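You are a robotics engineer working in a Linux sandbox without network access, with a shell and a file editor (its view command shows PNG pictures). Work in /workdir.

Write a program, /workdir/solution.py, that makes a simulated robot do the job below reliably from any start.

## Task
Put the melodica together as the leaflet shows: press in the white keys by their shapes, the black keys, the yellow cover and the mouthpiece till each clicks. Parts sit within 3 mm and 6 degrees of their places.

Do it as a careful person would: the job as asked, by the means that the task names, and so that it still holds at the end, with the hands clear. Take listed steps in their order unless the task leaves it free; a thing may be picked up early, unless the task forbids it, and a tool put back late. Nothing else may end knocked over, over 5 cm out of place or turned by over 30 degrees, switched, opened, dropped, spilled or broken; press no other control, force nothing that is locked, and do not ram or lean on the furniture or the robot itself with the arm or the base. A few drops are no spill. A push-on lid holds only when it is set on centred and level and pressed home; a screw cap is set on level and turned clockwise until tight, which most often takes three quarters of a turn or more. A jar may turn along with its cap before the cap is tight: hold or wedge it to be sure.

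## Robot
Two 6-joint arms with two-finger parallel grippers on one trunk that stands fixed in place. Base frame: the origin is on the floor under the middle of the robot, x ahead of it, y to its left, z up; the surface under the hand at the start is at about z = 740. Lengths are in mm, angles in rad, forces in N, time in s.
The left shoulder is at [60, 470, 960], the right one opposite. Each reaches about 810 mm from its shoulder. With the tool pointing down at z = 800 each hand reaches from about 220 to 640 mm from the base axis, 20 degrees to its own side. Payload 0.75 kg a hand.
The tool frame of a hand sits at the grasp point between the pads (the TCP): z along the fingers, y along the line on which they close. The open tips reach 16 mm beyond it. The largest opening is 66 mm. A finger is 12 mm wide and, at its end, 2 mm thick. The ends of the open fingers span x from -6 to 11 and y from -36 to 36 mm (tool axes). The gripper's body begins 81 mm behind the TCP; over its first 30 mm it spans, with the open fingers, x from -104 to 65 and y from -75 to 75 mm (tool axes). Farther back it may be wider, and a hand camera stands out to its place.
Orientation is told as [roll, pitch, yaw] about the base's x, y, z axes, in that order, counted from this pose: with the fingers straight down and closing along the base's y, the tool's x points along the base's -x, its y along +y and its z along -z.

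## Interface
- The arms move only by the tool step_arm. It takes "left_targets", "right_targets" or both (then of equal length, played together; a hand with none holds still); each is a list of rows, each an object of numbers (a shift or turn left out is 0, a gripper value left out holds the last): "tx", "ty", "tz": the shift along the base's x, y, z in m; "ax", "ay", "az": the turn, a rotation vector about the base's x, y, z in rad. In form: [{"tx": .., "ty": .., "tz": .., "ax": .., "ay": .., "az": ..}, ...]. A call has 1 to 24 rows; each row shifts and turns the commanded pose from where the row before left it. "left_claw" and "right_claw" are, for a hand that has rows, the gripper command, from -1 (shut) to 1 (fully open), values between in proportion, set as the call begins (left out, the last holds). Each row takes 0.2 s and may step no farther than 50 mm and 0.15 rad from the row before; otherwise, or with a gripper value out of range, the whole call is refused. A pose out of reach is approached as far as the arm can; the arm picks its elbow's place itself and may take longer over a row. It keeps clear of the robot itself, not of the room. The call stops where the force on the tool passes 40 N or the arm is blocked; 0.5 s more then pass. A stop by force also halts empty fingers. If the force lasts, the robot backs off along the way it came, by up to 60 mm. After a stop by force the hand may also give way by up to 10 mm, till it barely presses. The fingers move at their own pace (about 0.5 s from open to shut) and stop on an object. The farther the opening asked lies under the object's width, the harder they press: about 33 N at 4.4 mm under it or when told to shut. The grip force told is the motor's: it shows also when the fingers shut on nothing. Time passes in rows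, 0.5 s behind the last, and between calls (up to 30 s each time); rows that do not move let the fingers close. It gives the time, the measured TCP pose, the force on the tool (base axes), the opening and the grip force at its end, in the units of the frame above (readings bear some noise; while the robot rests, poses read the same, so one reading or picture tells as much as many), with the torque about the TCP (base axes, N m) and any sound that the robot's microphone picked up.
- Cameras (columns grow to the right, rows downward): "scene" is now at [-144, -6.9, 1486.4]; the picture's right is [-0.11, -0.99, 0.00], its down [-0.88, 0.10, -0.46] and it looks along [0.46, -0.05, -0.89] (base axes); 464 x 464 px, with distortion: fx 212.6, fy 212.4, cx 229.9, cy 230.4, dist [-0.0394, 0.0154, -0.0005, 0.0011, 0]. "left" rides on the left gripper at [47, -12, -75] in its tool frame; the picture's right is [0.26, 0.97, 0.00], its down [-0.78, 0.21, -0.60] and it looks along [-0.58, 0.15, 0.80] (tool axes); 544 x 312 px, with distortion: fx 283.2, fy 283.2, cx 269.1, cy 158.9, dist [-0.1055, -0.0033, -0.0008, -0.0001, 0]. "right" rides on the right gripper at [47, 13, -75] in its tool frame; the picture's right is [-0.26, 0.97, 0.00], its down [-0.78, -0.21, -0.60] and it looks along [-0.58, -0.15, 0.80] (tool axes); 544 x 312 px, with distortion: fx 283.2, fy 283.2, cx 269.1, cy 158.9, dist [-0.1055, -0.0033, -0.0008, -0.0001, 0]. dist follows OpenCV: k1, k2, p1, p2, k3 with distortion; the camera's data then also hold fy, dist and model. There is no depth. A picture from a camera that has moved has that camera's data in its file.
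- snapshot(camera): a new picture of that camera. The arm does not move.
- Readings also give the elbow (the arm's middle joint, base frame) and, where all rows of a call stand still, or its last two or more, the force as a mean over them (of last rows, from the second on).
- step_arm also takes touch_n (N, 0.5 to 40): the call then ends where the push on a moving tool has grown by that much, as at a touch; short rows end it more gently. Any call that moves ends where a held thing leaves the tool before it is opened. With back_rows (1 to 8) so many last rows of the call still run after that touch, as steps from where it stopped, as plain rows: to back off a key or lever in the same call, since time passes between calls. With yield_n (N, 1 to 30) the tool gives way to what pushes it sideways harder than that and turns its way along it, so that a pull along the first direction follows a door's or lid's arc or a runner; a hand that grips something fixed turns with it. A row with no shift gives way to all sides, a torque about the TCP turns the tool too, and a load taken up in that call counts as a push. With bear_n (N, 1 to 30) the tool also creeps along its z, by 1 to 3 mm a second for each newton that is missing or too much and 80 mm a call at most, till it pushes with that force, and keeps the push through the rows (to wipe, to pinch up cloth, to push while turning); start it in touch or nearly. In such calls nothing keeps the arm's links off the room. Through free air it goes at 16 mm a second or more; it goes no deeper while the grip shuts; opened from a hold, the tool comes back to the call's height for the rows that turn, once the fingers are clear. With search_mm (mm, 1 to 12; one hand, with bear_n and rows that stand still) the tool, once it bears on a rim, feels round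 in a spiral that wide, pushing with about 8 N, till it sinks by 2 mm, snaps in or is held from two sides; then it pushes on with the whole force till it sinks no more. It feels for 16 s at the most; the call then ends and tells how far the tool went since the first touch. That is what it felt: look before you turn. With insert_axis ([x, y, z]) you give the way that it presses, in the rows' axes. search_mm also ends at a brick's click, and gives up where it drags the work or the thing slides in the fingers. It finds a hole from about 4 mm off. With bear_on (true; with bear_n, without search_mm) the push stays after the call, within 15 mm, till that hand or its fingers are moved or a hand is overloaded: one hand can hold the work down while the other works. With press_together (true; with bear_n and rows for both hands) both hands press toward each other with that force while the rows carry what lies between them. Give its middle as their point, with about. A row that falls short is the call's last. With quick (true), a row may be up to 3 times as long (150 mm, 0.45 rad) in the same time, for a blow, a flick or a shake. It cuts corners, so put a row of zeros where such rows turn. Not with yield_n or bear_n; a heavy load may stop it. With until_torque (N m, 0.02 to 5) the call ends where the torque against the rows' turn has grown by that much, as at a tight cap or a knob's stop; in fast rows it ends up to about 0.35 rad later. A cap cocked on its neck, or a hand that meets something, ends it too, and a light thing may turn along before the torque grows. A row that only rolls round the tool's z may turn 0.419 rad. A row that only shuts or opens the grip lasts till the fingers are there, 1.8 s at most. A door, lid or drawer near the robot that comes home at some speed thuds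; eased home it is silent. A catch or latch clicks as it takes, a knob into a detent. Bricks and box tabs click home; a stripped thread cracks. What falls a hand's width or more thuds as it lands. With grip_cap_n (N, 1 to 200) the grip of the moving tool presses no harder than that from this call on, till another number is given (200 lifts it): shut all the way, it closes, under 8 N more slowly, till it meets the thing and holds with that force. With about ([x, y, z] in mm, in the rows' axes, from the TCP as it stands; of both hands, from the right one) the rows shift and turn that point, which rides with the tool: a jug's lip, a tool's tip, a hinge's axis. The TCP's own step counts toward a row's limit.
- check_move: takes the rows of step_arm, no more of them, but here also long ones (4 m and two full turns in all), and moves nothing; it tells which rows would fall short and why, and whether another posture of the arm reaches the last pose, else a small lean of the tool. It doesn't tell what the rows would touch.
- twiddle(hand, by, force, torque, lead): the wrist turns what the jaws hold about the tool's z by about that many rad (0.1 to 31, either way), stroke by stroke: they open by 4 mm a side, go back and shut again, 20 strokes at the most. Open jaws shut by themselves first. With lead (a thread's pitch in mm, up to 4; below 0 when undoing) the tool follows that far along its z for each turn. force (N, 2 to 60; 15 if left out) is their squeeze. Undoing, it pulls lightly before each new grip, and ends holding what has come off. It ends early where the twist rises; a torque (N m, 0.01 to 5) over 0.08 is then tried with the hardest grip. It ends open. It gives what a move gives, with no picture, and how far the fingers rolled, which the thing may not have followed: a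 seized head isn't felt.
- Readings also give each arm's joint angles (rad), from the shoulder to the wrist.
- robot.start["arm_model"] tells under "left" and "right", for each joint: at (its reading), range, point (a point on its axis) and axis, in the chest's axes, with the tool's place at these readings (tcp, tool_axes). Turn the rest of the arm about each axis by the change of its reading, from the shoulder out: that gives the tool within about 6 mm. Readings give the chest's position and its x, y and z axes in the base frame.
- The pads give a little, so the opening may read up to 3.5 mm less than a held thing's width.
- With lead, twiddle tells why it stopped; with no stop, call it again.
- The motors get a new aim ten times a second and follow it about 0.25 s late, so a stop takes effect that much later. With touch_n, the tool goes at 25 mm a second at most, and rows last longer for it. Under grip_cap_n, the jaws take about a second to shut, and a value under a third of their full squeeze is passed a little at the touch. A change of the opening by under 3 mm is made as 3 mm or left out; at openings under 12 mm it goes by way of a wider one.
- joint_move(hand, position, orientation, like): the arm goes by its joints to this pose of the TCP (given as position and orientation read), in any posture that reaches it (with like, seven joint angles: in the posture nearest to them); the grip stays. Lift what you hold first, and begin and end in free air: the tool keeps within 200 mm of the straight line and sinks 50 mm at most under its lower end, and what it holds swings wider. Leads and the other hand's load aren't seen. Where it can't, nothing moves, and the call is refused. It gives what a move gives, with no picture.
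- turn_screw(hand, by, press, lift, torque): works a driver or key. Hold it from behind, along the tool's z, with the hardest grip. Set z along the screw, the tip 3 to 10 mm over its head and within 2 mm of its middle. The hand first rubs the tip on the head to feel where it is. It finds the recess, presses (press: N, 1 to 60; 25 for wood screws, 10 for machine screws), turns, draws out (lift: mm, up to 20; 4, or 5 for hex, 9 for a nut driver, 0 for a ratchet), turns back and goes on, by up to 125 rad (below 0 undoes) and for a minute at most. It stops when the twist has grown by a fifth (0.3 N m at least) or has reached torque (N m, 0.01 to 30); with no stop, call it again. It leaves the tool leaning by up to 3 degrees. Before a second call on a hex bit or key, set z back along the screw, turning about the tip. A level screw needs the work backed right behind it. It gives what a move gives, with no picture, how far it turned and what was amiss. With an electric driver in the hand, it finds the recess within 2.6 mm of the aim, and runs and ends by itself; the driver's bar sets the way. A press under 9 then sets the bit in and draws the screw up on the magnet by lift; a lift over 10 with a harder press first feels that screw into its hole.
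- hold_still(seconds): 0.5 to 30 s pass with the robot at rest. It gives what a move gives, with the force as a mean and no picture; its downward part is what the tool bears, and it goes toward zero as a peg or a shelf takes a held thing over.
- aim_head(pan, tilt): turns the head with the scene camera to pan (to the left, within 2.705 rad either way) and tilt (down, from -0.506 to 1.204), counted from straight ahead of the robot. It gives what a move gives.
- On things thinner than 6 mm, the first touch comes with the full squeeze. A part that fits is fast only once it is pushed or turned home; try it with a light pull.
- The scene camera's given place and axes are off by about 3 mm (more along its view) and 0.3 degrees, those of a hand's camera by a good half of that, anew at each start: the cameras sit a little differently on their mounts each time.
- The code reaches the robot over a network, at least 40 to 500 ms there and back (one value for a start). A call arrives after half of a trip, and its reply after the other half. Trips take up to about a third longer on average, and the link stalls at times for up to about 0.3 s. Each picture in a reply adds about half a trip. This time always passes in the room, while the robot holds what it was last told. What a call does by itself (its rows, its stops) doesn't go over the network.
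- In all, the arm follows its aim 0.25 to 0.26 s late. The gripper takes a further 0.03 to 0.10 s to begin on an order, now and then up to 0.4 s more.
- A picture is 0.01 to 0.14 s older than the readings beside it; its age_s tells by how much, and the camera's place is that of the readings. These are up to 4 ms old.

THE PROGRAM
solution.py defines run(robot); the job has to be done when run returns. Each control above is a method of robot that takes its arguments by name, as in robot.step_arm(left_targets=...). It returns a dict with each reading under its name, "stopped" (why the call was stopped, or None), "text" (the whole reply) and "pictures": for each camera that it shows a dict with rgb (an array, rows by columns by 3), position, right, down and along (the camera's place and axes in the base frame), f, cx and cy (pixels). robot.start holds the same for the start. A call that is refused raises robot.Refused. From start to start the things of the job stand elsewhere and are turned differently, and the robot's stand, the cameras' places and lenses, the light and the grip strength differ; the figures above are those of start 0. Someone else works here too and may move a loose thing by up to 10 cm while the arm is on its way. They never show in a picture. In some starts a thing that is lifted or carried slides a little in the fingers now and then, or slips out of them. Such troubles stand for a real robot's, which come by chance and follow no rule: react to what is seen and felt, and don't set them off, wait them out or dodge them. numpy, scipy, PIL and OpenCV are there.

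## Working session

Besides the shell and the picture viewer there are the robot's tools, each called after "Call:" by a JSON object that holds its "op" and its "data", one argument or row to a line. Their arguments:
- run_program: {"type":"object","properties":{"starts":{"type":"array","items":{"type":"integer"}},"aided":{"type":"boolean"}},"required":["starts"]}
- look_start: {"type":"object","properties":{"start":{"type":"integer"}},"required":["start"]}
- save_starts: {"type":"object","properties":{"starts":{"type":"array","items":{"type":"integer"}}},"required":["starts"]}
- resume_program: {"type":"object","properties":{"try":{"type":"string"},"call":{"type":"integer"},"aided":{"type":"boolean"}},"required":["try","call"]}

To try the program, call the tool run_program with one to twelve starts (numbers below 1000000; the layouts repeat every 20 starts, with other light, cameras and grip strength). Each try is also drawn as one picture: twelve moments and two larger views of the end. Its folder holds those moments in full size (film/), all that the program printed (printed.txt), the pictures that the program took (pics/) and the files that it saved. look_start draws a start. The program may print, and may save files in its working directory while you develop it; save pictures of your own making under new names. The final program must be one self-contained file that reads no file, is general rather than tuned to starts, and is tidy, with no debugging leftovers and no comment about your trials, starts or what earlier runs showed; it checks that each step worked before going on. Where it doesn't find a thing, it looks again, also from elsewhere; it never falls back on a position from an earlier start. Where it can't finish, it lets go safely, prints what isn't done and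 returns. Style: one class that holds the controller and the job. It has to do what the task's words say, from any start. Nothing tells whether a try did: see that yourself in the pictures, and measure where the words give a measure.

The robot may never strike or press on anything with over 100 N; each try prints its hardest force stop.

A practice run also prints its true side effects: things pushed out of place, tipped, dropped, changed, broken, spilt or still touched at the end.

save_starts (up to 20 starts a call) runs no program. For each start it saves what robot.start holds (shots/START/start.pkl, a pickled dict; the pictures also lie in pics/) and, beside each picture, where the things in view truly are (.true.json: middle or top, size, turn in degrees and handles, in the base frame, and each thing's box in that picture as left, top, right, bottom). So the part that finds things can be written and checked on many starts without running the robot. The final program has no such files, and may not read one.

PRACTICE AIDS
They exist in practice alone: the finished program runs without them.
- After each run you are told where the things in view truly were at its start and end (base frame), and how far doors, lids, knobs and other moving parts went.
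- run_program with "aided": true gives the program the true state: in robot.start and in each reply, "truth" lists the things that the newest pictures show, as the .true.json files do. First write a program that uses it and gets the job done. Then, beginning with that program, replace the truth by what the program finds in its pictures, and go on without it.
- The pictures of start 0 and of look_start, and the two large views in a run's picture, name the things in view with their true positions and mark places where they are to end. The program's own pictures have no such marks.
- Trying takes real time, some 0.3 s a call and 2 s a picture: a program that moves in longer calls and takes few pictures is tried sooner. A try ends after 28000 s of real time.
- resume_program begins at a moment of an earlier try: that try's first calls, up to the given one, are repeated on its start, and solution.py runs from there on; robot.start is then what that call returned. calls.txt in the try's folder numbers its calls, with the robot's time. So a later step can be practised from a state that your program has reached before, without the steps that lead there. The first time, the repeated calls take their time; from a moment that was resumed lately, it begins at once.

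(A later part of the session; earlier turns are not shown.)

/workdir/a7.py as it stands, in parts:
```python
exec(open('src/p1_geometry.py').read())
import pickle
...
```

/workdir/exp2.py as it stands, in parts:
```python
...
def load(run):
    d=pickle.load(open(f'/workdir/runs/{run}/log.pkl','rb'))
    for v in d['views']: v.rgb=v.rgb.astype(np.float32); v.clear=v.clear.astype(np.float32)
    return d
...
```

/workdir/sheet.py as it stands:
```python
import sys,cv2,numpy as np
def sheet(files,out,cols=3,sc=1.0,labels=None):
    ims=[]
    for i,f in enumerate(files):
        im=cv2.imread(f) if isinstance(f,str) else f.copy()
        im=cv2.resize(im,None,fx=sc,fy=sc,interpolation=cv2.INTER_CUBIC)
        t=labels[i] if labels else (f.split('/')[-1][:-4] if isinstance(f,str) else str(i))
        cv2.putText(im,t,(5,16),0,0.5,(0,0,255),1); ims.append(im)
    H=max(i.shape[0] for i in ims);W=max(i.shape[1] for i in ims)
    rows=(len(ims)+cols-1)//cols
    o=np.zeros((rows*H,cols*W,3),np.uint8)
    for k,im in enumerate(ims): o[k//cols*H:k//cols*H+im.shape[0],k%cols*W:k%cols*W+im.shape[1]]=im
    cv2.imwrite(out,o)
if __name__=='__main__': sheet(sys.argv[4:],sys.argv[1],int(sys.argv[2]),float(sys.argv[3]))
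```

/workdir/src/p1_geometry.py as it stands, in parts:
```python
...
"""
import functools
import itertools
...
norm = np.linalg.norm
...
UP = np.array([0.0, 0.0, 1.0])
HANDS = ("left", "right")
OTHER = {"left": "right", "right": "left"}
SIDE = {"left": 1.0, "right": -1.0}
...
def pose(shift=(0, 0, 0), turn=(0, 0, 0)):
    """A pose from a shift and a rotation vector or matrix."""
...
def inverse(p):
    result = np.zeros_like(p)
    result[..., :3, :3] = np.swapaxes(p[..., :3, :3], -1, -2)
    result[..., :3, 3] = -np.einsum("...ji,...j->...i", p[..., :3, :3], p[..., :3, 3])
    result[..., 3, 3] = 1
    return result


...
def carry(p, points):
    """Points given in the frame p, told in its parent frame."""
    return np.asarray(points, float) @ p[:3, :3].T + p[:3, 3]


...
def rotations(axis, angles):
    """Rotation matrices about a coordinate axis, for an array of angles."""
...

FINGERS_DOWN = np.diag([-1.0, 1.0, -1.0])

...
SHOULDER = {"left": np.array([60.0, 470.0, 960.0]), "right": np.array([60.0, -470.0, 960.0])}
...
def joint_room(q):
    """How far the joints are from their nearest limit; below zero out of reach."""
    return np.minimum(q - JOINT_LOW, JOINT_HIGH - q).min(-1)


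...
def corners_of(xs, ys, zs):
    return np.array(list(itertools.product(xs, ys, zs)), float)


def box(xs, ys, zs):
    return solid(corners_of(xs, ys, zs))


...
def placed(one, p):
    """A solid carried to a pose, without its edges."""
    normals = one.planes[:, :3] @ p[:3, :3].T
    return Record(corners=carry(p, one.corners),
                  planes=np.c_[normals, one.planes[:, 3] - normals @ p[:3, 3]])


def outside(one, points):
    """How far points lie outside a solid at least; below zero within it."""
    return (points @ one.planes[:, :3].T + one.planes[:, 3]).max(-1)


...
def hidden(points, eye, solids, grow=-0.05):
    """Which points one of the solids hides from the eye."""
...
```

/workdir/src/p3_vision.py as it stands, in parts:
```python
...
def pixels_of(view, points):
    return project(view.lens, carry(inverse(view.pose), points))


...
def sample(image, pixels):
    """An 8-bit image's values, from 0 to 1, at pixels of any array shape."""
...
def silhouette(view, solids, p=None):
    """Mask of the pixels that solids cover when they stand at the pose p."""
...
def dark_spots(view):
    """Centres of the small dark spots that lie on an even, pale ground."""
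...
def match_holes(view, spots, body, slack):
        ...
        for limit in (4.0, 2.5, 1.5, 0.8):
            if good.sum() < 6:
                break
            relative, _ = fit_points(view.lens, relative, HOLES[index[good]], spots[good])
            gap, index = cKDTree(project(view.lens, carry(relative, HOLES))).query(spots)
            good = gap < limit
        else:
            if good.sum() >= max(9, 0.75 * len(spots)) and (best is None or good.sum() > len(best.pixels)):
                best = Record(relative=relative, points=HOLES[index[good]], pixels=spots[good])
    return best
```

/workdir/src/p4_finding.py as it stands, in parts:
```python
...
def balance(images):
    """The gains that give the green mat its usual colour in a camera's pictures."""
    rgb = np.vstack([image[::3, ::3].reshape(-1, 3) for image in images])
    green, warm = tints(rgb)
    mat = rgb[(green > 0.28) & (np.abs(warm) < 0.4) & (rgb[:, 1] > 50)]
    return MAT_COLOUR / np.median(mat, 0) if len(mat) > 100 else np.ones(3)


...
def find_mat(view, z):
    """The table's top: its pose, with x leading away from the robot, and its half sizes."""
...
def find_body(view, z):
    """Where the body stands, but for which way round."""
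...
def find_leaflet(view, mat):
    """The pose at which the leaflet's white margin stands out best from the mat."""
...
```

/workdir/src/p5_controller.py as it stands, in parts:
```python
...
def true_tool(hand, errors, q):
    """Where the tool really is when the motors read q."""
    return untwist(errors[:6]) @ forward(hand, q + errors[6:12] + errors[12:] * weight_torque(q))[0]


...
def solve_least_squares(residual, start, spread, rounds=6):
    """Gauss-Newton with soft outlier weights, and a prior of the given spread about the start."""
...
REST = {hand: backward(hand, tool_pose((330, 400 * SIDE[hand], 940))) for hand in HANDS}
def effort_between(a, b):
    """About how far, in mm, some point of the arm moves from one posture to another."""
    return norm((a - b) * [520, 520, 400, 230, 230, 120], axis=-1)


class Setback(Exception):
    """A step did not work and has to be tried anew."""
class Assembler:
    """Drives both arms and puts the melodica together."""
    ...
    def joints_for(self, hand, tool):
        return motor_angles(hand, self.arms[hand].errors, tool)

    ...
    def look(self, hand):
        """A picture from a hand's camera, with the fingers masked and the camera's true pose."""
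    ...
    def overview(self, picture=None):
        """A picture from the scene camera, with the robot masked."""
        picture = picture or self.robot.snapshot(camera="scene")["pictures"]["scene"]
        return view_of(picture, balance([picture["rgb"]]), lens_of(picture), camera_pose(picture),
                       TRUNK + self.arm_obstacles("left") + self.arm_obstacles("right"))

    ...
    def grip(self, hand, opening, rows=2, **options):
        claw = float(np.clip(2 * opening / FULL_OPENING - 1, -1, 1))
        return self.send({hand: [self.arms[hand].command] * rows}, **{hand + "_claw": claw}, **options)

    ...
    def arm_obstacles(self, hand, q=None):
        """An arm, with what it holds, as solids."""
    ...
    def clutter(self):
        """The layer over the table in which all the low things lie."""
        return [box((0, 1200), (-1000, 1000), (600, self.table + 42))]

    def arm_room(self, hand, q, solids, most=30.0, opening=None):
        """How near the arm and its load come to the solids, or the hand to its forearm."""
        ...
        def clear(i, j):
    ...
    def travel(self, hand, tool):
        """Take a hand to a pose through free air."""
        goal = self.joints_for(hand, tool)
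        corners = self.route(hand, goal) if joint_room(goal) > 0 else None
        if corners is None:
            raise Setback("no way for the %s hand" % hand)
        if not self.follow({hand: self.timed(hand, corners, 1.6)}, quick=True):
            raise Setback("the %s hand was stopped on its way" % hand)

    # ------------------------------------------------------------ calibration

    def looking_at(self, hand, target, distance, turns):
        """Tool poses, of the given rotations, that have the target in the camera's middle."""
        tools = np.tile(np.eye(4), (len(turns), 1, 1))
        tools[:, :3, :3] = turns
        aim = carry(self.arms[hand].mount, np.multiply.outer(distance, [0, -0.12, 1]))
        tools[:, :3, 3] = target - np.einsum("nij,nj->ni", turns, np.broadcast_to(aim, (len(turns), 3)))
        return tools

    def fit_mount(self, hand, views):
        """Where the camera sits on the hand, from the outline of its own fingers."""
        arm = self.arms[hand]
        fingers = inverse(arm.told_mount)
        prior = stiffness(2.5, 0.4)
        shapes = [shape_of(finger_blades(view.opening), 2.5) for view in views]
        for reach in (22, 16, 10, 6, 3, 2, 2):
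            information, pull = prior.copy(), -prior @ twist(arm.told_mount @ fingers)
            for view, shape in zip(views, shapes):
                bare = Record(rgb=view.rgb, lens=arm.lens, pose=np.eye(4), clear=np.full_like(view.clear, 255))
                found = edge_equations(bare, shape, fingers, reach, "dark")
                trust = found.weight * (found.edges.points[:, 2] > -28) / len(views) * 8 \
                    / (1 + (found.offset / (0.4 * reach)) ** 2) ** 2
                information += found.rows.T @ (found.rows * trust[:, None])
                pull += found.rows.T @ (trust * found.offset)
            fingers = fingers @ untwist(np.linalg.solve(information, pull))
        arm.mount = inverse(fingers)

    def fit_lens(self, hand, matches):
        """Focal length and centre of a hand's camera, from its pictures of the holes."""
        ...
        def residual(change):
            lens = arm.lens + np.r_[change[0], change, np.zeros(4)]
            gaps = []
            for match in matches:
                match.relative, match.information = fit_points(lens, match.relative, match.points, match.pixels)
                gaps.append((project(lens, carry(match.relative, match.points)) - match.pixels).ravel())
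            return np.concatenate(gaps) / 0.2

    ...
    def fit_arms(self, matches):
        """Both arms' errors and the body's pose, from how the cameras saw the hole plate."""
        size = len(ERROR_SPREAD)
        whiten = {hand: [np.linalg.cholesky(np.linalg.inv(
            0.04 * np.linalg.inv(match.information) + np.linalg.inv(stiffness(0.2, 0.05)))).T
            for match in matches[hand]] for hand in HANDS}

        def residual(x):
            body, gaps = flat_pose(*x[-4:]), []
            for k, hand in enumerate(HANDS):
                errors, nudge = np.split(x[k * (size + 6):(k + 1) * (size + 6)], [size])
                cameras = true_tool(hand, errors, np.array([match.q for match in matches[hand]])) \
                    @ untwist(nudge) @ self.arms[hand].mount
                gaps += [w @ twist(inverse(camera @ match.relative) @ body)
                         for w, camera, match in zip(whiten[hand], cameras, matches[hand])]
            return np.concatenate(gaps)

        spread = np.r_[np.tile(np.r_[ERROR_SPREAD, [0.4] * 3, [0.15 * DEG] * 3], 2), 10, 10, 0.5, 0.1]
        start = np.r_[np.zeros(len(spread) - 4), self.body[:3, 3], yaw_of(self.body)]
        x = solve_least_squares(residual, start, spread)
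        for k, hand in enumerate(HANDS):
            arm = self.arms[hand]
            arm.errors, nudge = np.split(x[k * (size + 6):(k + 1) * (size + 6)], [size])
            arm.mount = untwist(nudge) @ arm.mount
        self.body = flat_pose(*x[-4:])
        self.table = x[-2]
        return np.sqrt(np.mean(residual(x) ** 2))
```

```bash
cd /workdir && python - <<'E'
s=open('src/p5_controller.py').read()
a=s.index('    def looking_at('); b=s.index('    def fit_mount(')
s=s[:a]+s[b:]
s=s.replace('''        x = solve_least_squares(residual, start, spread)
        for k''','''        x = solve_least_squares(residual, start, spread)
        misfit = np.median(np.abs(residual(x)))
        for k''').replace('return np.sqrt(np.mean(residual(x) ** 2))','return misfit')
s=s.replace('''            raise Setback("the %s hand was stopped on its way" % hand)
''','''            raise Setback("the %s hand was stopped on its way" % hand)

    def park(self, hand):
        if effort_between(self.arms[hand].q, REST[hand]) > 20:
            self.travel(hand, true_tool(hand, self.arms[hand].errors, REST[hand]))

    def viewpoints(self, hand, targets, distances, lean, most=250):
        """Free tool poses whose camera looks down on one of the targets, leaning by up to lean."""
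        count = 12 * most
        heading, spin = self.dice.uniform(-np.pi, np.pi, (2, count))
        cameras = np.tile(np.eye(4), (count, 1, 1))
        cameras[:, :3, :3] = (rotations(2, heading) @ rotations(0, np.pi - lean * np.sqrt(self.dice.random(count)))
                              @ rotations(2, spin))
        cameras[:, :3, 3] = (self.dice.choice(np.reshape(targets, (-1, 3)), count)
                             - cameras[:, :3, :3] @ [0, -0.2, 1] * self.dice.uniform(*distances, (count, 1)))
        tools = cameras @ inverse(self.arms[hand].mount)
        tools = tools[joint_room(self.joints_for(hand, tools)) > 0.1][:most]
        solids = self.fixtures + self.clutter() + self.arm_obstacles(OTHER[hand])
        return tools[self.arm_room(hand, self.joints_for(hand, tools), solids) > 22]

    def tour(self, hand, tools):
        """Pictures from those of the tool poses that can be reached, the nearest one first."""
        views, tools = [], list(tools)
        while tools:
            efforts = effort_between(self.joints_for(hand, np.array(tools)), self.arms[hand].q)
            with contextlib.suppress(Setback):
                self.travel(hand, tools.pop(efforts.argmin()))
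                views.append(self.look(hand))
        return views
''')
s=s.replace('self.table + 42','self.table + 46')
s+='''
    def calibrate(self):
        """Show the hole plate to each hand's camera from all round, and fit cameras and arms to it."""
        views = {}
        for hand in HANDS:
            tools = self.viewpoints(hand, carry(self.body, PLATE_Z * UP), (170, 330), 0.75)
            if len(tools) < 9:
                raise Setback("the %s camera cannot get at the body" % hand)
            q = self.joints_for(hand, tools) * [3, 2, 1.5, 1, 1, 0.6]
            views[hand] = self.tour(hand, tools[far_apart(q, 9)])
            self.grip(hand, 25, 3)
            narrow = self.look(hand)
            self.grip(hand, FULL_OPENING, 1)
            self.fit_mount(hand, views[hand] + 3 * [narrow])
            views[hand].append(narrow)
            self.park(hand)
        spots = {hand: [dark_spots(view) for view in views[hand]] for hand in HANDS}
        options = []
        for body in (self.body, self.body @ pose(turn=np.pi * UP)):
            matches = {hand: [match for match in map(functools.partial(match_holes, body=body, slack=60),
                                                     views[hand], spots[hand]) if match] for hand in HANDS}
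            options.append((min(map(len, matches.values())), body, matches))
        count, body, matches = max(options, key=lambda option: option[0])
        if count < 6:
            raise Setback("the body's holes were not made out")
        self.body = body
        for hand in HANDS:
            self.fit_lens(hand, matches[hand])
            self.fit_mount(hand, views[hand] + 2 * views[hand][-1:])
            self.arms[hand].gain *= balance([view.rgb for view in views[hand]])
        self.misfit = self.fit_arms(matches), [option[0] for option in options]
'''
s=s.replace('''            self.fit_mount(hand, views[hand] + 3 * [narrow])
            views[hand].append(narrow)
''','').replace('narrow = self.look(hand)','views[hand].append(self.look(hand))')
open('src/p5_controller.py','w').write(s)
s=open('src/p3_vision.py').read()
s=s.replace('best = Record(relative=relative, points','best = Record(q=view.q, relative=relative, points')
open('src/p3_vision.py','w').write(s)
s=open('src/p1_geometry.py').read()
s=s.replace('import functools','import contextlib\nimport functools')
s=s.replace('''FINGERS_DOWN =''','''def far_apart(points, count, first=0):
    """Indices of so many points that lie far from each other."""
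    chosen = [first]
    while len(chosen) < min(count, len(points)):
        chosen.append(norm(points[:, None] - points[chosen], axis=2).min(1).argmax())
    return chosen


FINGERS_DOWN =''',1)
open('src/p1_geometry.py','w').write(s)
E
cat > src/p6_survey.py <<'E'

    # ------------------------------------------------------------ the table

    def survey(self):
        """Find the table's edges, the leaflet and the body in the scene camera's pictures."""
        self.mat = find_mat(self.overview(), self.table)
        if not self.mat:
            raise Setback("the table was not found")
        far, side = self.mat.half + 5
        self.fixtures = TRUNK + [placed(box(xs, ys, (-700, 1200)), self.mat.pose) for xs, ys in (
            ((far, far + 500), (-1500, 1500)), ((-1500, far + 500), (-side - 500, -side)))]
        for hand in HANDS:
            self.park(hand)
        view = self.overview()
        self.leaflet = find_leaflet(view, self.mat)
        self.fixtures.append(placed(LEAFLET, self.leaflet))
        view.clear[silhouette(view, self.fixtures[-1:]) > 0] = 0
        self.body = find_body(view, self.table)
        if self.body is None:
            raise Setback("the body was not found")

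    def sweep(self, hand):
        """Pictures that show each place on a hand's side of the table about three times."""
        far, side = self.mat.half
        cells = carry(self.mat.pose, corners_of(np.arange(far - 20, -far - 150, -30), np.arange(15 - side, side, 30), [10]))
        cells = cells[(cells[:, 0] > 180) & (cells[:, 1] * SIDE[hand] > -30)
                      & (norm(cells[:, :2] - SHOULDER[hand][:2], axis=1) < 760)]
        cells = cells[outside(self.fixtures[-1], cells) > 0]
        self.park(OTHER[hand])
        tools = self.viewpoints(hand, cells, (200, 290), 0.5, 400)
        probe = self.look(hand)
        seen = []
        for tool in tools:
            probe.pose = tool @ self.arms[hand].mount
            eye = probe.pose[:3, 3]
            seen.append(sample(probe.clear, pixels_of(probe, cells)) * (norm(cells - eye, axis=1) < 370)
                        * ~hidden(cells, eye, [TRUNK[0], self.fixtures[-1]]))
        seen, need, chosen = np.array(seen), np.full(len(cells), 3.0), []
        while len(seen) and (seen @ need).max() > 22:
            chosen.append((seen @ need).argmax())
            need = np.maximum(need - seen[chosen[-1]], 0)
            seen[norm(tools[:, :3, 3] - tools[chosen[-1], :3, 3], axis=1) < 50] = 0
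        return self.tour(hand, tools[chosen])
E
cat > exp3.py <<'E'
from dev import *
import traceback
U=np.array([1,1,1,57.3,57.3,57.3])
class Spy:
    def __init__(s,r): s.r=r; s.start=r.start; s.Refused=r.Refused; s.f=open('texts.txt','w'); s.n=0; s.things={}
    def __getattr__(s,k):
        def f(**kw):
            o=getattr(s.r,k)(**kw); s.n+=1
            if o.get('truth'):
                s.truth=o['truth']
                for t in o['truth']: s.things[t['name'],tuple(np.round(np.array(t['centre'])/3))]=t
            s.f.write('#%d %s %s\n%s\n'%(s.n,k,{a:(len(b) if 'targets' in a else b) for a,b in kw.items()},o['text'] if k!='snapshot' else '')); s.f.flush(); return o
        return f
def im(v): return v.rgb[:,:,::-1].copy()
E
cat > solution.py <<'E'
import sys; sys.path.insert(0,'/workdir')
from exp3 import *
def run(robot):
    s=Assembler(Spy(robot)); t=time.process_time
    s.survey(); o=s.overview(); a=t(); s.calibrate(); b=t(); t1=s.reading['time_s']
    V=s.sweep('left')+s.sweep('right'); s.park('right')
    print(s.misfit,'t',t1,'cpu %.0f %.0f %.0f'%(a,b,t()),len(V),'table %.1f'%s.table,s.robot.n)
    pickle.dump(dict(views=V,over=o,things=list(s.robot.things.values()),state={k:v for k,v in vars(s).items() if k not in('robot','reading')},n=s.robot.n),open('scan.pkl','wb'))
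E
```

```text
(no output)
```

Call:
{"op": "run_program", "data": {
  "starts": [2,10],
  "aided": true
}}

```text
start 2: the program crashed; ended at 0 s after 0 calls; force stops 0; side effects: none; picture: runs/019_start2/film.png
truly, at the start (base frame, mm): melodica body middle [503.0, -18.0, 758.0], turned -90.0 degrees; white melodica key middle [398.0, -378.0, 758.0], turned -90.0 degrees; white melodica key middle [398.0, -243.0, 758.0], turned -90.0 degrees; white melodica key middle [538.0, -333.0, 758.0], turned -90.0 degrees; white melodica key middle [394.0, -439.0, 758.0], turned -74.0 degrees; white melodica key middle [398.0, -288.0, 758.0], turned -90.0 degrees; white melodica key middle [538.0, -378.0, 758.0], turned -90.0 degrees; white melodica key middle [519.0, -200.0, 750.0], turned 92.0 degrees; white melodica key middle [398.0, -333.0, 758.0], turned -90.0 degrees; white melodica key middle [615.0, -485.0, 750.0], turned 81.0 degrees; white melodica key middle [538.0, -288.0, 758.0], turned -90.0 degrees; black melodica key middle [595.0, 381.0, 748.0], turned 147.0 degrees; black melodica key middle [390.0, 335.0, 745.0], turned -175.0 degrees; black melodica key middle [582.0, 265.0, 763.0], turned -123.0 degrees; black melodica key middle [525.0, 242.0, 750.0], turned -48.0 degrees; black melodica key middle [461.0, 416.0, 745.0], turned -58.0 degrees
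truly, at the end (base frame, mm): melodica body middle [503.0, -18.0, 758.0], turned -90.0 degrees; white melodica key middle [398.0, -378.0, 758.0], turned -90.0 degrees; white melodica key middle [398.0, -243.0, 758.0], turned -90.0 degrees; white melodica key middle [538.0, -333.0, 758.0], turned -90.0 degrees; white melodica key middle [394.0, -439.0, 758.0], turned -74.0 degrees; white melodica key middle [398.0, -288.0, 758.0], turned -90.0 degrees; white melodica key middle [538.0, -378.0, 758.0], turned -90.0 degrees; white melodica key middle [519.0, -200.0, 750.0], turned 92.0 degrees; white melodica key middle [398.0, -333.0, 758.0], turned -90.0 degrees; white melodica key middle [615.0, -485.0, 750.0], turned 81.0 degrees; white melodica key middle [538.0, -288.0, 758.0], turned -90.0 degrees; black melodica key middle [595.0, 381.0, 748.0], turned 147.0 degrees; black melodica key middle [390.0, 335.0, 745.0], turned -175.0 degrees; black melodica key middle [582.0, 265.0, 763.0], turned -123.0 degrees; black melodica key middle [525.0, 242.0, 750.0], turned -48.0 degrees; black melodica key middle [461.0, 416.0, 745.0], turned -58.0 degrees
Traceback (most recent call last):
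  File "solution.py", line 2, in <module>
    from exp3 import *
  File "/workdir/exp3.py", line 1, in <module>
    from dev import *
  File "/workdir/dev.py", line 2, in <module>
    for f in sorted(glob.glob('/workdir/src/p*.py')): exec(compile(open(f).read(),f,'exec'))
                                                           ~~~~~~~^^^^^^^^^^^^^^^^^^^^^^^^^
  File "/workdir/src/p6_survey.py", line 4
    def survey(self):
IndentationError: unexpected indent

start 10: the program crashed; ended at 0 s after 0 calls; force stops 0; side effects: none; picture: runs/019_start10/film.png
truly, at the start (base frame, mm): melodica body middle [486.0, -42.0, 758.0], turned -105.0 degrees; white melodica key middle [337.0, -384.0, 758.0], turned -88.0 degrees; white melodica key middle [333.0, -249.0, 758.0], turned -88.0 degrees; white melodica key middle [476.0, -334.0, 758.0], turned -88.0 degrees; white melodica key middle [305.0, -544.0, 750.0], turned 111.0 degrees; white melodica key middle [335.0, -294.0, 758.0], turned -88.0 degrees; white melodica key middle [513.0, -403.0, 757.0], turned 91.0 degrees; white melodica key middle [497.0, -227.0, 758.0], turned -82.0 degrees; white melodica key middle [336.0, -339.0, 758.0], turned -88.0 degrees; white melodica key middle [550.0, -503.0, 750.0], turned -81.0 degrees; white melodica key middle [511.0, -291.0, 757.0], turned 84.0 degrees; black melodica key middle [437.0, 502.0, 745.0], turned 8.0 degrees; black melodica key middle [366.0, 299.0, 750.0], turned 9.0 degrees; black melodica key middle [387.0, 215.0, 761.0], turned 112.0 degrees; black melodica key middle [417.0, 185.0, 763.0], turned -83.0 degrees; black melodica key middle [593.0, 493.0, 745.0], turned -135.0 degrees
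truly, at the end (base frame, mm): melodica body middle [486.0, -42.0, 758.0], turned -105.0 degrees; white melodica key middle [337.0, -384.0, 758.0], turned -88.0 degrees; white melodica key middle [333.0, -249.0, 758.0], turned -88.0 degrees; white melodica key middle [476.0, -334.0, 758.0], turned -88.0 degrees; white melodica key middle [305.0, -544.0, 750.0], turned 111.0 degrees; white melodica key middle [335.0, -294.0, 758.0], turned -88.0 degrees; white melodica key middle [513.0, -403.0, 757.0], turned 91.0 degrees; white melodica key middle [497.0, -227.0, 758.0], turned -82.0 degrees; white melodica key middle [336.0, -339.0, 758.0], turned -88.0 degrees; white melodica key middle [550.0, -503.0, 750.0], turned -81.0 degrees; white melodica key middle [511.0, -291.0, 757.0], turned 84.0 degrees; black melodica key middle [437.0, 502.0, 745.0], turned 8.0 degrees; black melodica key middle [366.0, 299.0, 750.0], turned 9.0 degrees; black melodica key middle [387.0, 215.0, 761.0], turned 112.0 degrees; black melodica key middle [417.0, 185.0, 763.0], turned -83.0 degrees; black melodica key middle [593.0, 493.0, 745.0], turned -135.0 degrees
Traceback (most recent call last):
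  File "solution.py", line 2, in <module>
    from exp3 import *
  File "/workdir/exp3.py", line 1, in <module>
    from dev import *
  File "/workdir/dev.py", line 2, in <module>
    for f in sorted(glob.glob('/workdir/src/p*.py')): exec(compile(open(f).read(),f,'exec'))
                                                           ~~~~~~~^^^^^^^^^^^^^^^^^^^^^^^^^
  File "/workdir/src/p6_survey.py", line 4
    def survey(self):
IndentationError: unexpected indent
```

```bash
cd /workdir && python - <<'E'
s=open('dev.py').read()
s=s.replace("for f in sorted(glob.glob('/workdir/src/p*.py')): exec(compile(open(f).read(),f,'exec'))","""import linecache
_src=''.join(open(f).read() for f in sorted(glob.glob('/workdir/src/p*.py'))); linecache.cache['<all>']=(len(_src),None,_src.splitlines(True),'<all>'); exec(compile(_src,'<all>','exec'))""")
open('dev.py','w').write(s)
E
cat > mock0.py <<'E'
from exp3 import *
class Mock:
    Refused=ValueError
    def __init__(s,k):
        s.start=pickle.load(open(f'/workdir/shots/{k}/start.pkl','rb')); s.r=dict(s.start); s.a=Assembler(s); s.cmd={h:s.a.arms[h].command for h in HANDS}
    def step_arm(s,**kw):
        for h in HANDS:
            for r in kw.get(h+'_targets',[]):
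                s.cmd[h]=pose(s.cmd[h][:3,3]+1e3*np.array([r['tx'],r['ty'],r['tz']]),pose(turn=(r['ax'],r['ay'],r['az']))[:3,:3]@s.cmd[h][:3,:3])
            s.r[h+'_position']=s.cmd[h][:3,3]; s.r[h+'_orientation']=Rotation.from_matrix(s.cmd[h][:3,:3]@FINGERS_DOWN).as_euler('xyz')
        return dict(s.r,stopped=None)
    def snapshot(s,camera):
        p=dict(s.start['pictures'][camera])
        if camera!='scene':
            c=s.cmd[camera]@s.a.arms[camera].told_mount; p.update(position=c[:3,3],right=c[:3,0],down=c[:3,1],along=c[:3,2])
        return dict(pictures={camera:p})
s=Assembler(Mock(0)); s.survey()
try: s.calibrate()
except Setback as e: print(e)
print(len(s.sweep('left')),len(s.sweep('right')),time.process_time())
E
python mock0.py
```

```text
the body's holes were not made out
16 16 3.699347238
```

Call:
{"op": "run_program", "data": {
  "starts": [2,5,6,9,10,11,14,15,17,18],
  "aided": true
}}

```text
start 2: the program ran to its end; ended at 208 s after 121 calls; force stops 0; side effects: none; picture: runs/020_start2/film.png
truly, at the start (base frame, mm): melodica body middle [503.0, -18.0, 758.0], turned -90.0 degrees; white melodica key middle [398.0, -378.0, 758.0], turned -90.0 degrees; white melodica key middle [398.0, -243.0, 758.0], turned -90.0 degrees; white melodica key middle [538.0, -333.0, 758.0], turned -90.0 degrees; white melodica key middle [394.0, -439.0, 758.0], turned -74.0 degrees; white melodica key middle [398.0, -288.0, 758.0], turned -90.0 degrees; white melodica key middle [538.0, -378.0, 758.0], turned -90.0 degrees; white melodica key middle [519.0, -200.0, 750.0], turned 92.0 degrees; white melodica key middle [398.0, -333.0, 758.0], turned -90.0 degrees; white melodica key middle [615.0, -485.0, 750.0],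 turned 81.0 degrees; white melodica key middle [538.0, -288.0, 758.0], turned -90.0 degrees; black melodica key middle [595.0, 381.0, 748.0], turned 147.0 degrees; black melodica key middle [390.0, 335.0, 745.0], turned -175.0 degrees; black melodica key middle [582.0, 265.0, 763.0], turned -123.0 degrees; black melodica key middle [525.0, 242.0, 750.0], turned -48.0 degrees; black melodica key middle [461.0, 416.0, 745.0], turned -58.0 degrees
truly, at the end (base frame, mm): melodica body middle [503.0, -18.0, 758.0], turned -90.0 degrees; white melodica key middle [398.0, -378.0, 758.0], turned -90.0 degrees; white melodica key middle [398.0, -243.0, 758.0], turned -90.0 degrees; white melodica key middle [538.0, -333.0, 758.0], turned -90.0 degrees; white melodica key middle [394.0, -439.0, 758.0], turned -74.0 degrees; white melodica key middle [398.0, -288.0, 758.0], turned -90.0 degrees; white melodica key middle [538.0, -378.0, 758.0], turned -90.0 degrees; white melodica key middle [519.0, -200.0, 750.0], turned 92.0 degrees; white melodica key middle [398.0, -333.0, 758.0], turned -90.0 degrees; white melodica key middle [615.0, -485.0, 750.0], turned 81.0 degrees; white melodica key middle [538.0, -288.0, 758.0], turned -90.0 degrees; black melodica key middle [595.0, 381.0, 748.0], turned 147.0 degrees; black melodica key middle [390.0, 335.0, 745.0], turned -175.0 degrees; black melodica key middle [582.0, 265.0, 763.0], turned -123.0 degrees; black melodica key middle [525.0, 242.0, 750.0], turned -48.0 degrees; black melodica key middle [461.0, 416.0, 745.0], turned -58.0 degrees
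(np.float64(0.41762987624467357), [0, 10]) t 90.1 cpu 1 8 9 32 table 739.7 121

start 5: the program ran to its end; ended at 216 s after 116 calls; force stops 0; side effects: none; picture: runs/020_start5/film.png
truly, at the start (base frame, mm): melodica body middle [422.0, 69.0, 758.0], turned 96.0 degrees; white melodica key middle [352.0, -384.0, 758.0], turned -85.0 degrees; white melodica key middle [340.0, -249.0, 758.0], turned -85.0 degrees; white melodica key middle [487.0, -326.0, 758.0], turned -85.0 degrees; white melodica key middle [356.0, -429.0, 758.0], turned -85.0 degrees; white melodica key middle [243.0, -312.0, 750.0], turned 0.0 degrees; white melodica key middle [491.0, -371.0, 758.0], turned -85.0 degrees; white melodica key middle [479.0, -237.0, 758.0], turned -85.0 degrees; white melodica key middle [348.0, -339.0, 758.0], turned -85.0 degrees; white melodica key middle [335.0, -527.0, 750.0], turned 75.0 degrees; white melodica key middle [483.0, -282.0, 758.0], turned -85.0 degrees; black melodica key middle [446.0, 420.0, 745.0], turned -162.0 degrees; black melodica key middle [285.0, 335.0, 745.0], turned -40.0 degrees; black melodica key middle [562.0, 302.0, 763.0], turned -63.0 degrees; black melodica key middle [611.0, 280.0, 750.0], turned 32.0 degrees; black melodica key middle [574.0, 433.0, 750.0], turned 147.0 degrees
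truly, at the end (base frame, mm): melodica body middle [422.0, 69.0, 758.0], turned 96.0 degrees; white melodica key middle [352.0, -384.0, 758.0], turned -85.0 degrees; white melodica key middle [340.0, -249.0, 758.0], turned -85.0 degrees; white melodica key middle [487.0, -326.0, 758.0], turned -85.0 degrees; white melodica key middle [356.0, -429.0, 758.0], turned -85.0 degrees; white melodica key middle [243.0, -312.0, 750.0], turned 0.0 degrees; white melodica key middle [491.0, -371.0, 758.0], turned -85.0 degrees; white melodica key middle [479.0, -237.0, 758.0], turned -85.0 degrees; white melodica key middle [348.0, -339.0, 758.0], turned -85.0 degrees; white melodica key middle [335.0, -527.0, 750.0], turned 75.0 degrees; white melodica key middle [483.0, -282.0, 758.0], turned -85.0 degrees; black melodica key middle [446.0, 420.0, 745.0], turned -162.0 degrees; black melodica key middle [285.0, 335.0, 745.0], turned -40.0 degrees; black melodica key middle [562.0, 302.0, 763.0], turned -63.0 degrees; black melodica key middle [611.0, 280.0, 750.0], turned 32.0 degrees; black melodica key middle [574.0, 433.0, 750.0], turned 147.0 degrees
(np.float64(0.32807705468644444), [8, 0]) t 97.0 cpu 2 10 12 32 table 740.4 116

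start 6: the program ran to its end; ended at 187 s after 122 calls; force stops 0; side effects: none; picture: runs/020_start6/film.png
truly, at the start (base frame, mm): melodica body middle [460.0, -31.0, 758.0], turned 89.0 degrees; white melodica key middle [360.0, -415.0, 758.0], turned -89.0 degrees; white melodica key middle [289.0, -234.0, 750.0], turned 128.0 degrees; white melodica key middle [499.0, -367.0, 758.0], turned -89.0 degrees; white melodica key middle [317.0, -524.0, 750.0], turned -94.0 degrees; white melodica key middle [358.0, -325.0, 758.0], turned -89.0 degrees; white melodica key middle [500.0, -412.0, 758.0], turned -89.0 degrees; white melodica key middle [473.0, -210.0, 750.0], turned -71.0 degrees; white melodica key middle [359.0, -370.0, 758.0], turned -89.0 degrees; white melodica key middle [636.0, -477.0, 750.0], turned -53.0 degrees; white melodica key middle [498.0, -322.0, 758.0], turned -89.0 degrees; black melodica key middle [422.0, 341.0, 746.0], turned 86.0 degrees; black melodica key middle [436.0, 262.0, 763.0], turned -96.0 degrees; black melodica key middle [431.0, 218.0, 763.0], turned -96.0 degrees; black melodica key middle [382.0, 171.0, 749.0], turned 174.0 degrees; black melodica key middle [637.0, 388.0, 745.0], turned 55.0 degrees
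truly, at the end (base frame, mm): melodica body middle [460.0, -31.0, 758.0], turned 89.0 degrees; white melodica key middle [360.0, -415.0, 758.0], turned -89.0 degrees; white melodica key middle [289.0, -234.0, 750.0], turned 128.0 degrees; white melodica key middle [499.0, -367.0, 758.0], turned -89.0 degrees; white melodica key middle [317.0, -524.0, 750.0], turned -94.0 degrees; white melodica key middle [358.0, -325.0, 758.0], turned -89.0 degrees; white melodica key middle [500.0, -412.0, 758.0], turned -89.0 degrees; white melodica key middle [473.0, -210.0, 750.0], turned -71.0 degrees; white melodica key middle [359.0, -370.0, 758.0], turned -89.0 degrees; white melodica key middle [636.0, -477.0, 750.0], turned -53.0 degrees; white melodica key middle [498.0, -322.0, 758.0], turned -89.0 degrees; black melodica key middle [422.0, 341.0, 746.0], turned 86.0 degrees; black melodica key middle [436.0, 262.0, 763.0], turned -96.0 degrees; black melodica key middle [431.0, 218.0, 763.0], turned -96.0 degrees; black melodica key middle [382.0, 171.0, 749.0], turned 174.0 degrees; black melodica key middle [637.0, 388.0, 745.0], turned 55.0 degrees
(np.float64(0.28291871642185357), [10, 0]) t 89.4 cpu 1 8 10 33 table 740.2 122

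start 9: the program ran to its end; ended at 194 s after 124 calls; force stops 0; side effects: none; picture: runs/020_start9/film.png
truly, at the start (base frame, mm): melodica body middle [453.0, -18.0, 758.0], turned -90.0 degrees; white melodica key middle [348.0, -378.0, 758.0], turned -90.0 degrees; white melodica key middle [253.0, -262.0, 750.0], turned -172.0 degrees; white melodica key middle [488.0, -333.0, 758.0], turned -90.0 degrees; white melodica key middle [372.0, -522.0, 750.0], turned 164.0 degrees; white melodica key middle [348.0, -288.0, 758.0], turned -90.0 degrees; white melodica key middle [488.0, -378.0, 758.0], turned -90.0 degrees; white melodica key middle [488.0, -243.0, 758.0], turned -90.0 degrees; white melodica key middle [348.0, -333.0, 758.0], turned -90.0 degrees; white melodica key middle [512.0, -459.0, 754.0], turned 59.0 degrees; white melodica key middle [488.0, -288.0, 758.0], turned -90.0 degrees; black melodica key middle [399.0, 420.0, 745.0], turned 142.0 degrees; black melodica key middle [457.0, 320.0, 762.0], turned 117.0 degrees; black melodica key middle [468.0, 261.0, 750.0], turned 8.0 degrees; black melodica key middle [475.0, 177.0, 745.0], turned 143.0 degrees; black melodica key middle [588.0, 437.0, 745.0], turned 108.0 degrees
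truly, at the end (base frame, mm): melodica body middle [453.0, -18.0, 758.0], turned -90.0 degrees; white melodica key middle [348.0, -378.0, 758.0], turned -90.0 degrees; white melodica key middle [253.0, -262.0, 750.0], turned -172.0 degrees; white melodica key middle [488.0, -333.0, 758.0], turned -90.0 degrees; white melodica key middle [372.0, -522.0, 750.0], turned 164.0 degrees; white melodica key middle [348.0, -288.0, 758.0], turned -90.0 degrees; white melodica key middle [488.0, -378.0, 758.0], turned -90.0 degrees; white melodica key middle [488.0, -243.0, 758.0], turned -90.0 degrees; white melodica key middle [348.0, -333.0, 758.0], turned -90.0 degrees; white melodica key middle [512.0, -459.0, 754.0], turned 59.0 degrees; white melodica key middle [488.0, -288.0, 758.0], turned -90.0 degrees; black melodica key middle [399.0, 420.0, 745.0], turned 142.0 degrees; black melodica key middle [457.0, 320.0, 762.0], turned 117.0 degrees; black melodica key middle [468.0, 261.0, 750.0], turned 8.0 degrees; black melodica key middle [475.0, 177.0, 745.0], turned 143.0 degrees; black melodica key middle [588.0, 437.0, 745.0], turned 108.0 degrees
(np.float64(0.48842977686356004), [0, 10]) t 90.4 cpu 2 9 14 33 table 739.9 124

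start 10: the program ran to its end; ended at 188 s after 120 calls; force stops 0; side effects: none; picture: runs/020_start10/film.png
truly, at the start (base frame, mm): melodica body middle [486.0, -42.0, 758.0], turned -105.0 degrees; white melodica key middle [337.0, -384.0, 758.0], turned -88.0 degrees; white melodica key middle [333.0, -249.0, 758.0], turned -88.0 degrees; white melodica key middle [476.0, -334.0, 758.0], turned -88.0 degrees; white melodica key middle [305.0, -544.0, 750.0], turned 111.0 degrees; white melodica key middle [335.0, -294.0, 758.0], turned -88.0 degrees; white melodica key middle [513.0, -403.0, 757.0], turned 91.0 degrees; white melodica key middle [497.0, -227.0, 758.0], turned -82.0 degrees; white melodica key middle [336.0, -339.0, 758.0], turned -88.0 degrees; white melodica key middle [550.0, -503.0, 750.0], turned -81.0 degrees; white melodica key middle [511.0, -291.0, 757.0], turned 84.0 degrees; black melodica key middle [437.0, 502.0, 745.0], turned 8.0 degrees; black melodica key middle [366.0, 299.0, 750.0], turned 9.0 degrees; black melodica key middle [387.0, 215.0, 761.0], turned 112.0 degrees; black melodica key middle [417.0, 185.0, 763.0], turned -83.0 degrees; black melodica key middle [593.0, 493.0, 745.0], turned -135.0 degrees
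truly, at the end (base frame, mm): melodica body middle [486.0, -42.0, 758.0], turned -105.0 degrees; white melodica key middle [337.0, -384.0, 758.0], turned -88.0 degrees; white melodica key middle [333.0, -249.0, 758.0], turned -88.0 degrees; white melodica key middle [476.0, -334.0, 758.0], turned -88.0 degrees; white melodica key middle [305.0, -544.0, 750.0], turned 111.0 degrees; white melodica key middle [335.0, -294.0, 758.0], turned -88.0 degrees; white melodica key middle [513.0, -403.0, 757.0], turned 91.0 degrees; white melodica key middle [497.0, -227.0, 758.0], turned -82.0 degrees; white melodica key middle [336.0, -339.0, 758.0], turned -88.0 degrees; white melodica key middle [550.0, -503.0, 750.0], turned -81.0 degrees; white melodica key middle [511.0, -291.0, 757.0], turned 84.0 degrees; black melodica key middle [437.0, 502.0, 745.0], turned 8.0 degrees; black melodica key middle [366.0, 299.0, 750.0], turned 9.0 degrees; black melodica key middle [387.0, 215.0, 761.0], turned 112.0 degrees; black melodica key middle [417.0, 185.0, 763.0], turned -83.0 degrees; black melodica key middle [593.0, 493.0, 745.0], turned -135.0 degrees
(np.float64(0.5701175674582142), [0, 8]) t 87.6 cpu 2 8 10 32 table 740.2 120

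start 11: the program ran to its end; ended at 169 s after 116 calls; force stops 0; side effects: none; picture: runs/020_start11/film.png
truly, at the start (base frame, mm): melodica body middle [414.0, -108.0, 758.0], turned 90.0 degrees; white melodica key middle [348.0, -478.0, 758.0], turned -90.0 degrees; white melodica key middle [240.0, -331.0, 750.0], turned -174.0 degrees; white melodica key middle [537.0, -427.0, 756.0], turned -93.0 degrees; white melodica key middle [388.0, -620.0, 750.0], turned 130.0 degrees; white melodica key middle [348.0, -388.0, 758.0], turned -90.0 degrees; white melodica key middle [488.0, -478.0, 758.0], turned -90.0 degrees; white melodica key middle [422.0, -290.0, 750.0], turned -91.0 degrees; white melodica key middle [348.0, -433.0, 758.0], turned -90.0 degrees; white melodica key middle [488.0, -523.0, 758.0], turned -90.0 degrees; white melodica key middle [488.0, -388.0, 758.0], turned -90.0 degrees; black melodica key middle [387.0, 328.0, 748.0], turned 178.0 degrees; black melodica key middle [314.0, 242.0, 745.0], turned 98.0 degrees; black melodica key middle [433.0, 204.0, 763.0], turned -92.0 degrees; black melodica key middle [407.0, 147.0, 761.0], turned 104.0 degrees; black melodica key middle [525.0, 364.0, 745.0], turned -51.0 degrees
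truly, at the end (base frame, mm): melodica body middle [414.0, -108.0, 758.0], turned 90.0 degrees; white melodica key middle [348.0, -478.0, 758.0], turned -90.0 degrees; white melodica key middle [240.0, -331.0, 750.0], turned -174.0 degrees; white melodica key middle [537.0, -427.0, 756.0], turned -93.0 degrees; white melodica key middle [388.0, -620.0, 750.0], turned 130.0 degrees; white melodica key middle [348.0, -388.0, 758.0], turned -90.0 degrees; white melodica key middle [488.0, -478.0, 758.0], turned -90.0 degrees; white melodica key middle [422.0, -290.0, 750.0], turned -91.0 degrees; white melodica key middle [348.0, -433.0, 758.0], turned -90.0 degrees; white melodica key middle [488.0, -523.0, 758.0], turned -90.0 degrees; white melodica key middle [488.0, -388.0, 758.0], turned -90.0 degrees; black melodica key middle [387.0, 328.0, 748.0], turned 178.0 degrees; black melodica key middle [314.0, 242.0, 745.0], turned 98.0 degrees; black melodica key middle [433.0, 204.0, 763.0], turned -92.0 degrees; black melodica key middle [407.0, 147.0, 761.0], turned 104.0 degrees; black melodica key middle [525.0, 364.0, 745.0], turned -51.0 degrees
(np.float64(0.35381674247376516), [10, 0]) t 81.5 cpu 1 8 9 31 table 739.5 116

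start 14: the program ran to its end; ended at 234 s after 113 calls; force stops 0; side effects: none; picture: runs/020_start14/film.png
truly, at the start (base frame, mm): melodica body middle [403.0, -118.0, 758.0], turned -90.0 degrees; white melodica key middle [305.0, -468.0, 758.0], turned -85.0 degrees; white melodica key middle [294.0, -333.0, 758.0], turned -85.0 degrees; white melodica key middle [543.0, -415.0, 750.0], turned 7.0 degrees; white melodica key middle [317.0, -614.0, 750.0], turned -152.0 degrees; white melodica key middle [297.0, -378.0, 758.0], turned -85.0 degrees; white melodica key middle [445.0, -456.0, 758.0], turned -85.0 degrees; white melodica key middle [433.0, -321.0, 758.0], turned -85.0 degrees; white melodica key middle [301.0, -423.0, 758.0], turned -85.0 degrees; white melodica key middle [421.0, -522.0, 758.0], turned 130.0 degrees; white melodica key middle [437.0, -366.0, 758.0], turned -85.0 degrees; black melodica key middle [407.0, 323.0, 763.0], turned -85.0 degrees; black melodica key middle [411.0, 278.0, 763.0], turned -85.0 degrees; black melodica key middle [302.0, 170.0, 745.0], turned 13.0 degrees; black melodica key middle [380.0, 87.0, 745.0], turned 150.0 degrees; black melodica key middle [471.0, 356.0, 749.0], turned 95.0 degrees
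truly, at the end (base frame, mm): melodica body middle [403.0, -118.0, 758.0], turned -90.0 degrees; white melodica key middle [313.0, -497.0, 758.0], turned -84.0 degrees; white melodica key middle [294.0, -333.0, 758.0], turned -85.0 degrees; white melodica key middle [543.0, -415.0, 750.0], turned 7.0 degrees; white melodica key middle [317.0, -614.0, 750.0], turned -152.0 degrees; white melodica key middle [297.0, -378.0, 758.0], turned -85.0 degrees; white melodica key middle [445.0, -456.0, 758.0], turned -85.0 degrees; white melodica key middle [433.0, -321.0, 758.0], turned -85.0 degrees; white melodica key middle [301.0, -423.0, 758.0], turned -85.0 degrees; white melodica key middle [421.0, -522.0, 758.0], turned 130.0 degrees; white melodica key middle [437.0, -366.0, 758.0], turned -85.0 degrees; black melodica key middle [407.0, 323.0, 763.0], turned -85.0 degrees; black melodica key middle [411.0, 278.0, 763.0], turned -85.0 degrees; black melodica key middle [302.0, 170.0, 745.0], turned 13.0 degrees; black melodica key middle [380.0, 87.0, 745.0], turned 150.0 degrees; black melodica key middle [471.0, 356.0, 749.0], turned 95.0 degrees
(np.float64(0.4513836055810104), [0, 8]) t 106.5 cpu 2 8 10 29 table 739.6 113

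start 15: the program ran to its end; ended at 194 s after 112 calls; force stops 0; side effects: none; picture: runs/020_start15/film.png
truly, at the start (base frame, mm): melodica body middle [414.0, 70.0, 758.0], turned -96.0 degrees; white melodica key middle [331.0, -352.0, 758.0], turned -91.0 degrees; white melodica key middle [346.0, -178.0, 750.0], turned -100.0 degrees; white melodica key middle [472.0, -310.0, 758.0], turned -91.0 degrees; white melodica key middle [329.0, -397.0, 758.0], turned -91.0 degrees; white melodica key middle [333.0, -262.0, 758.0], turned -91.0 degrees; white melodica key middle [470.0, -355.0, 758.0], turned -91.0 degrees; white melodica key middle [474.0, -221.0, 758.0], turned -91.0 degrees; white melodica key middle [332.0, -307.0, 758.0], turned -91.0 degrees; white melodica key middle [476.0, -481.0, 750.0], turned -85.0 degrees; white melodica key middle [473.0, -266.0, 758.0], turned -91.0 degrees; black melodica key middle [199.0, 276.0, 745.0], turned -19.0 degrees; black melodica key middle [385.0, 339.0, 763.0], turned -90.0 degrees; black melodica key middle [385.0, 294.0, 763.0], turned -90.0 degrees; black melodica key middle [385.0, 249.0, 763.0], turned -90.0 degrees; black melodica key middle [504.0, 444.0, 745.0], turned -35.0 degrees
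truly, at the end (base frame, mm): melodica body middle [414.0, 70.0, 758.0], turned -96.0 degrees; white melodica key middle [331.0, -352.0, 758.0], turned -91.0 degrees; white melodica key middle [346.0, -178.0, 750.0], turned -100.0 degrees; white melodica key middle [472.0, -310.0, 758.0], turned -91.0 degrees; white melodica key middle [329.0, -397.0, 758.0], turned -91.0 degrees; white melodica key middle [333.0, -262.0, 758.0], turned -91.0 degrees; white melodica key middle [470.0, -355.0, 758.0], turned -91.0 degrees; white melodica key middle [474.0, -221.0, 758.0], turned -91.0 degrees; white melodica key middle [332.0, -307.0, 758.0], turned -91.0 degrees; white melodica key middle [476.0, -481.0, 750.0], turned -85.0 degrees; white melodica key middle [473.0, -266.0, 758.0], turned -91.0 degrees; black melodica key middle [199.0, 276.0, 745.0], turned -19.0 degrees; black melodica key middle [385.0, 339.0, 763.0], turned -90.0 degrees; black melodica key middle [385.0, 294.0, 763.0], turned -90.0 degrees; black melodica key middle [385.0, 249.0, 763.0], turned -90.0 degrees; black melodica key middle [504.0, 444.0, 745.0], turned -35.0 degrees
(np.float64(0.44405909457799275), [0, 9]) t 86.2 cpu 1 9 16 30 table 739.9 112

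start 17: the program ran to its end; ended at 224 s after 116 calls; force stops 0; side effects: none; picture: runs/020_start17/film.png
truly, at the start (base frame, mm): melodica body middle [403.0, -18.0, 758.0], turned -90.0 degrees; white melodica key middle [276.0, -392.0, 758.0], turned -93.0 degrees; white melodica key middle [283.0, -258.0, 758.0], turned -93.0 degrees; white melodica key middle [418.0, -355.0, 758.0], turned -93.0 degrees; white melodica key middle [294.0, -479.0, 754.0], turned -93.0 degrees; white melodica key middle [280.0, -302.0, 758.0], turned -93.0 degrees; white melodica key middle [415.0, -400.0, 758.0], turned -93.0 degrees; white melodica key middle [422.0, -265.0, 758.0], turned -93.0 degrees; white melodica key middle [278.0, -347.0, 758.0], turned -93.0 degrees; white melodica key middle [579.0, -436.0, 750.0], turned -68.0 degrees; white melodica key middle [420.0, -310.0, 758.0], turned -93.0 degrees; black melodica key middle [278.0, 478.0, 745.0], turned 168.0 degrees; black melodica key middle [401.0, 317.0, 763.0], turned -90.0 degrees; black melodica key middle [362.0, 281.0, 750.0], turned -180.0 degrees; black melodica key middle [434.0, 202.0, 750.0], turned -90.0 degrees; black melodica key middle [602.0, 409.0, 745.0], turned 64.0 degrees
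truly, at the end (base frame, mm): melodica body middle [403.0, -18.0, 758.0], turned -90.0 degrees; white melodica key middle [276.0, -392.0, 758.0], turned -93.0 degrees; white melodica key middle [283.0, -258.0, 758.0], turned -93.0 degrees; white melodica key middle [418.0, -355.0, 758.0], turned -93.0 degrees; white melodica key middle [294.0, -479.0, 754.0], turned -93.0 degrees; white melodica key middle [280.0, -302.0, 758.0], turned -93.0 degrees; white melodica key middle [415.0, -400.0, 758.0], turned -93.0 degrees; white melodica key middle [422.0, -265.0, 758.0], turned -93.0 degrees; white melodica key middle [278.0, -347.0, 758.0], turned -93.0 degrees; white melodica key middle [579.0, -436.0, 750.0], turned -68.0 degrees; white melodica key middle [420.0, -310.0, 758.0], turned -93.0 degrees; black melodica key middle [278.0, 478.0, 745.0], turned 168.0 degrees; black melodica key middle [401.0, 317.0, 763.0], turned -90.0 degrees; black melodica key middle [362.0, 281.0, 750.0], turned -180.0 degrees; black melodica key middle [434.0, 202.0, 750.0], turned -90.0 degrees; black melodica key middle [602.0, 409.0, 745.0], turned 64.0 degrees
(np.float64(0.46824289391789), [0, 9]) t 95.7 cpu 1 9 11 32 table 739.7 116

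start 18: the program ran to its end; ended at 179 s after 116 calls; force stops 0; side effects: none; picture: runs/020_start18/film.png
truly, at the start (base frame, mm): melodica body middle [425.0, -47.0, 758.0], turned 84.0 degrees; white melodica key middle [317.0, -436.0, 758.0], turned 102.0 degrees; white melodica key middle [326.0, -243.0, 758.0], turned -95.0 degrees; white melodica key middle [458.0, -344.0, 758.0], turned -95.0 degrees; white melodica key middle [355.0, -517.0, 750.0], turned 119.0 degrees; white melodica key middle [295.0, -285.0, 758.0], turned 96.0 degrees; white melodica key middle [433.0, -386.0, 758.0], turned 77.0 degrees; white melodica key middle [466.0, -255.0, 758.0], turned -95.0 degrees; white melodica key middle [318.0, -332.0, 758.0], turned -95.0 degrees; white melodica key middle [597.0, -405.0, 750.0], turned -39.0 degrees; white melodica key middle [462.0, -300.0, 758.0], turned -95.0 degrees; black melodica key middle [572.0, 490.0, 745.0], turned -96.0 degrees; black melodica key middle [419.0, 368.0, 763.0], turned 112.0 degrees; black melodica key middle [429.0, 310.0, 763.0], turned -103.0 degrees; black melodica key middle [462.0, 177.0, 745.0], turned 98.0 degrees; black melodica key middle [660.0, 458.0, 745.0], turned 83.0 degrees
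truly, at the end (base frame, mm): melodica body middle [425.0, -47.0, 758.0], turned 84.0 degrees; white melodica key middle [317.0, -436.0, 758.0], turned 102.0 degrees; white melodica key middle [326.0, -243.0, 758.0], turned -95.0 degrees; white melodica key middle [458.0, -344.0, 758.0], turned -95.0 degrees; white melodica key middle [355.0, -517.0, 750.0], turned 119.0 degrees; white melodica key middle [295.0, -285.0, 758.0], turned 96.0 degrees; white melodica key middle [433.0, -386.0, 758.0], turned 77.0 degrees; white melodica key middle [466.0, -255.0, 758.0], turned -95.0 degrees; white melodica key middle [318.0, -332.0, 758.0], turned -95.0 degrees; white melodica key middle [597.0, -405.0, 750.0], turned -39.0 degrees; white melodica key middle [462.0, -300.0, 758.0], turned -95.0 degrees; black melodica key middle [572.0, 490.0, 745.0], turned -96.0 degrees; black melodica key middle [419.0, 368.0, 763.0], turned 112.0 degrees; black melodica key middle [429.0, 310.0, 763.0], turned -103.0 degrees; black melodica key middle [462.0, 177.0, 745.0], turned 98.0 degrees; black melodica key middle [660.0, 458.0, 745.0], turned 83.0 degrees
(np.float64(0.2978367906220087), [10, 0]) t 92.5 cpu 2 9 10 30 table 740.0 116
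```

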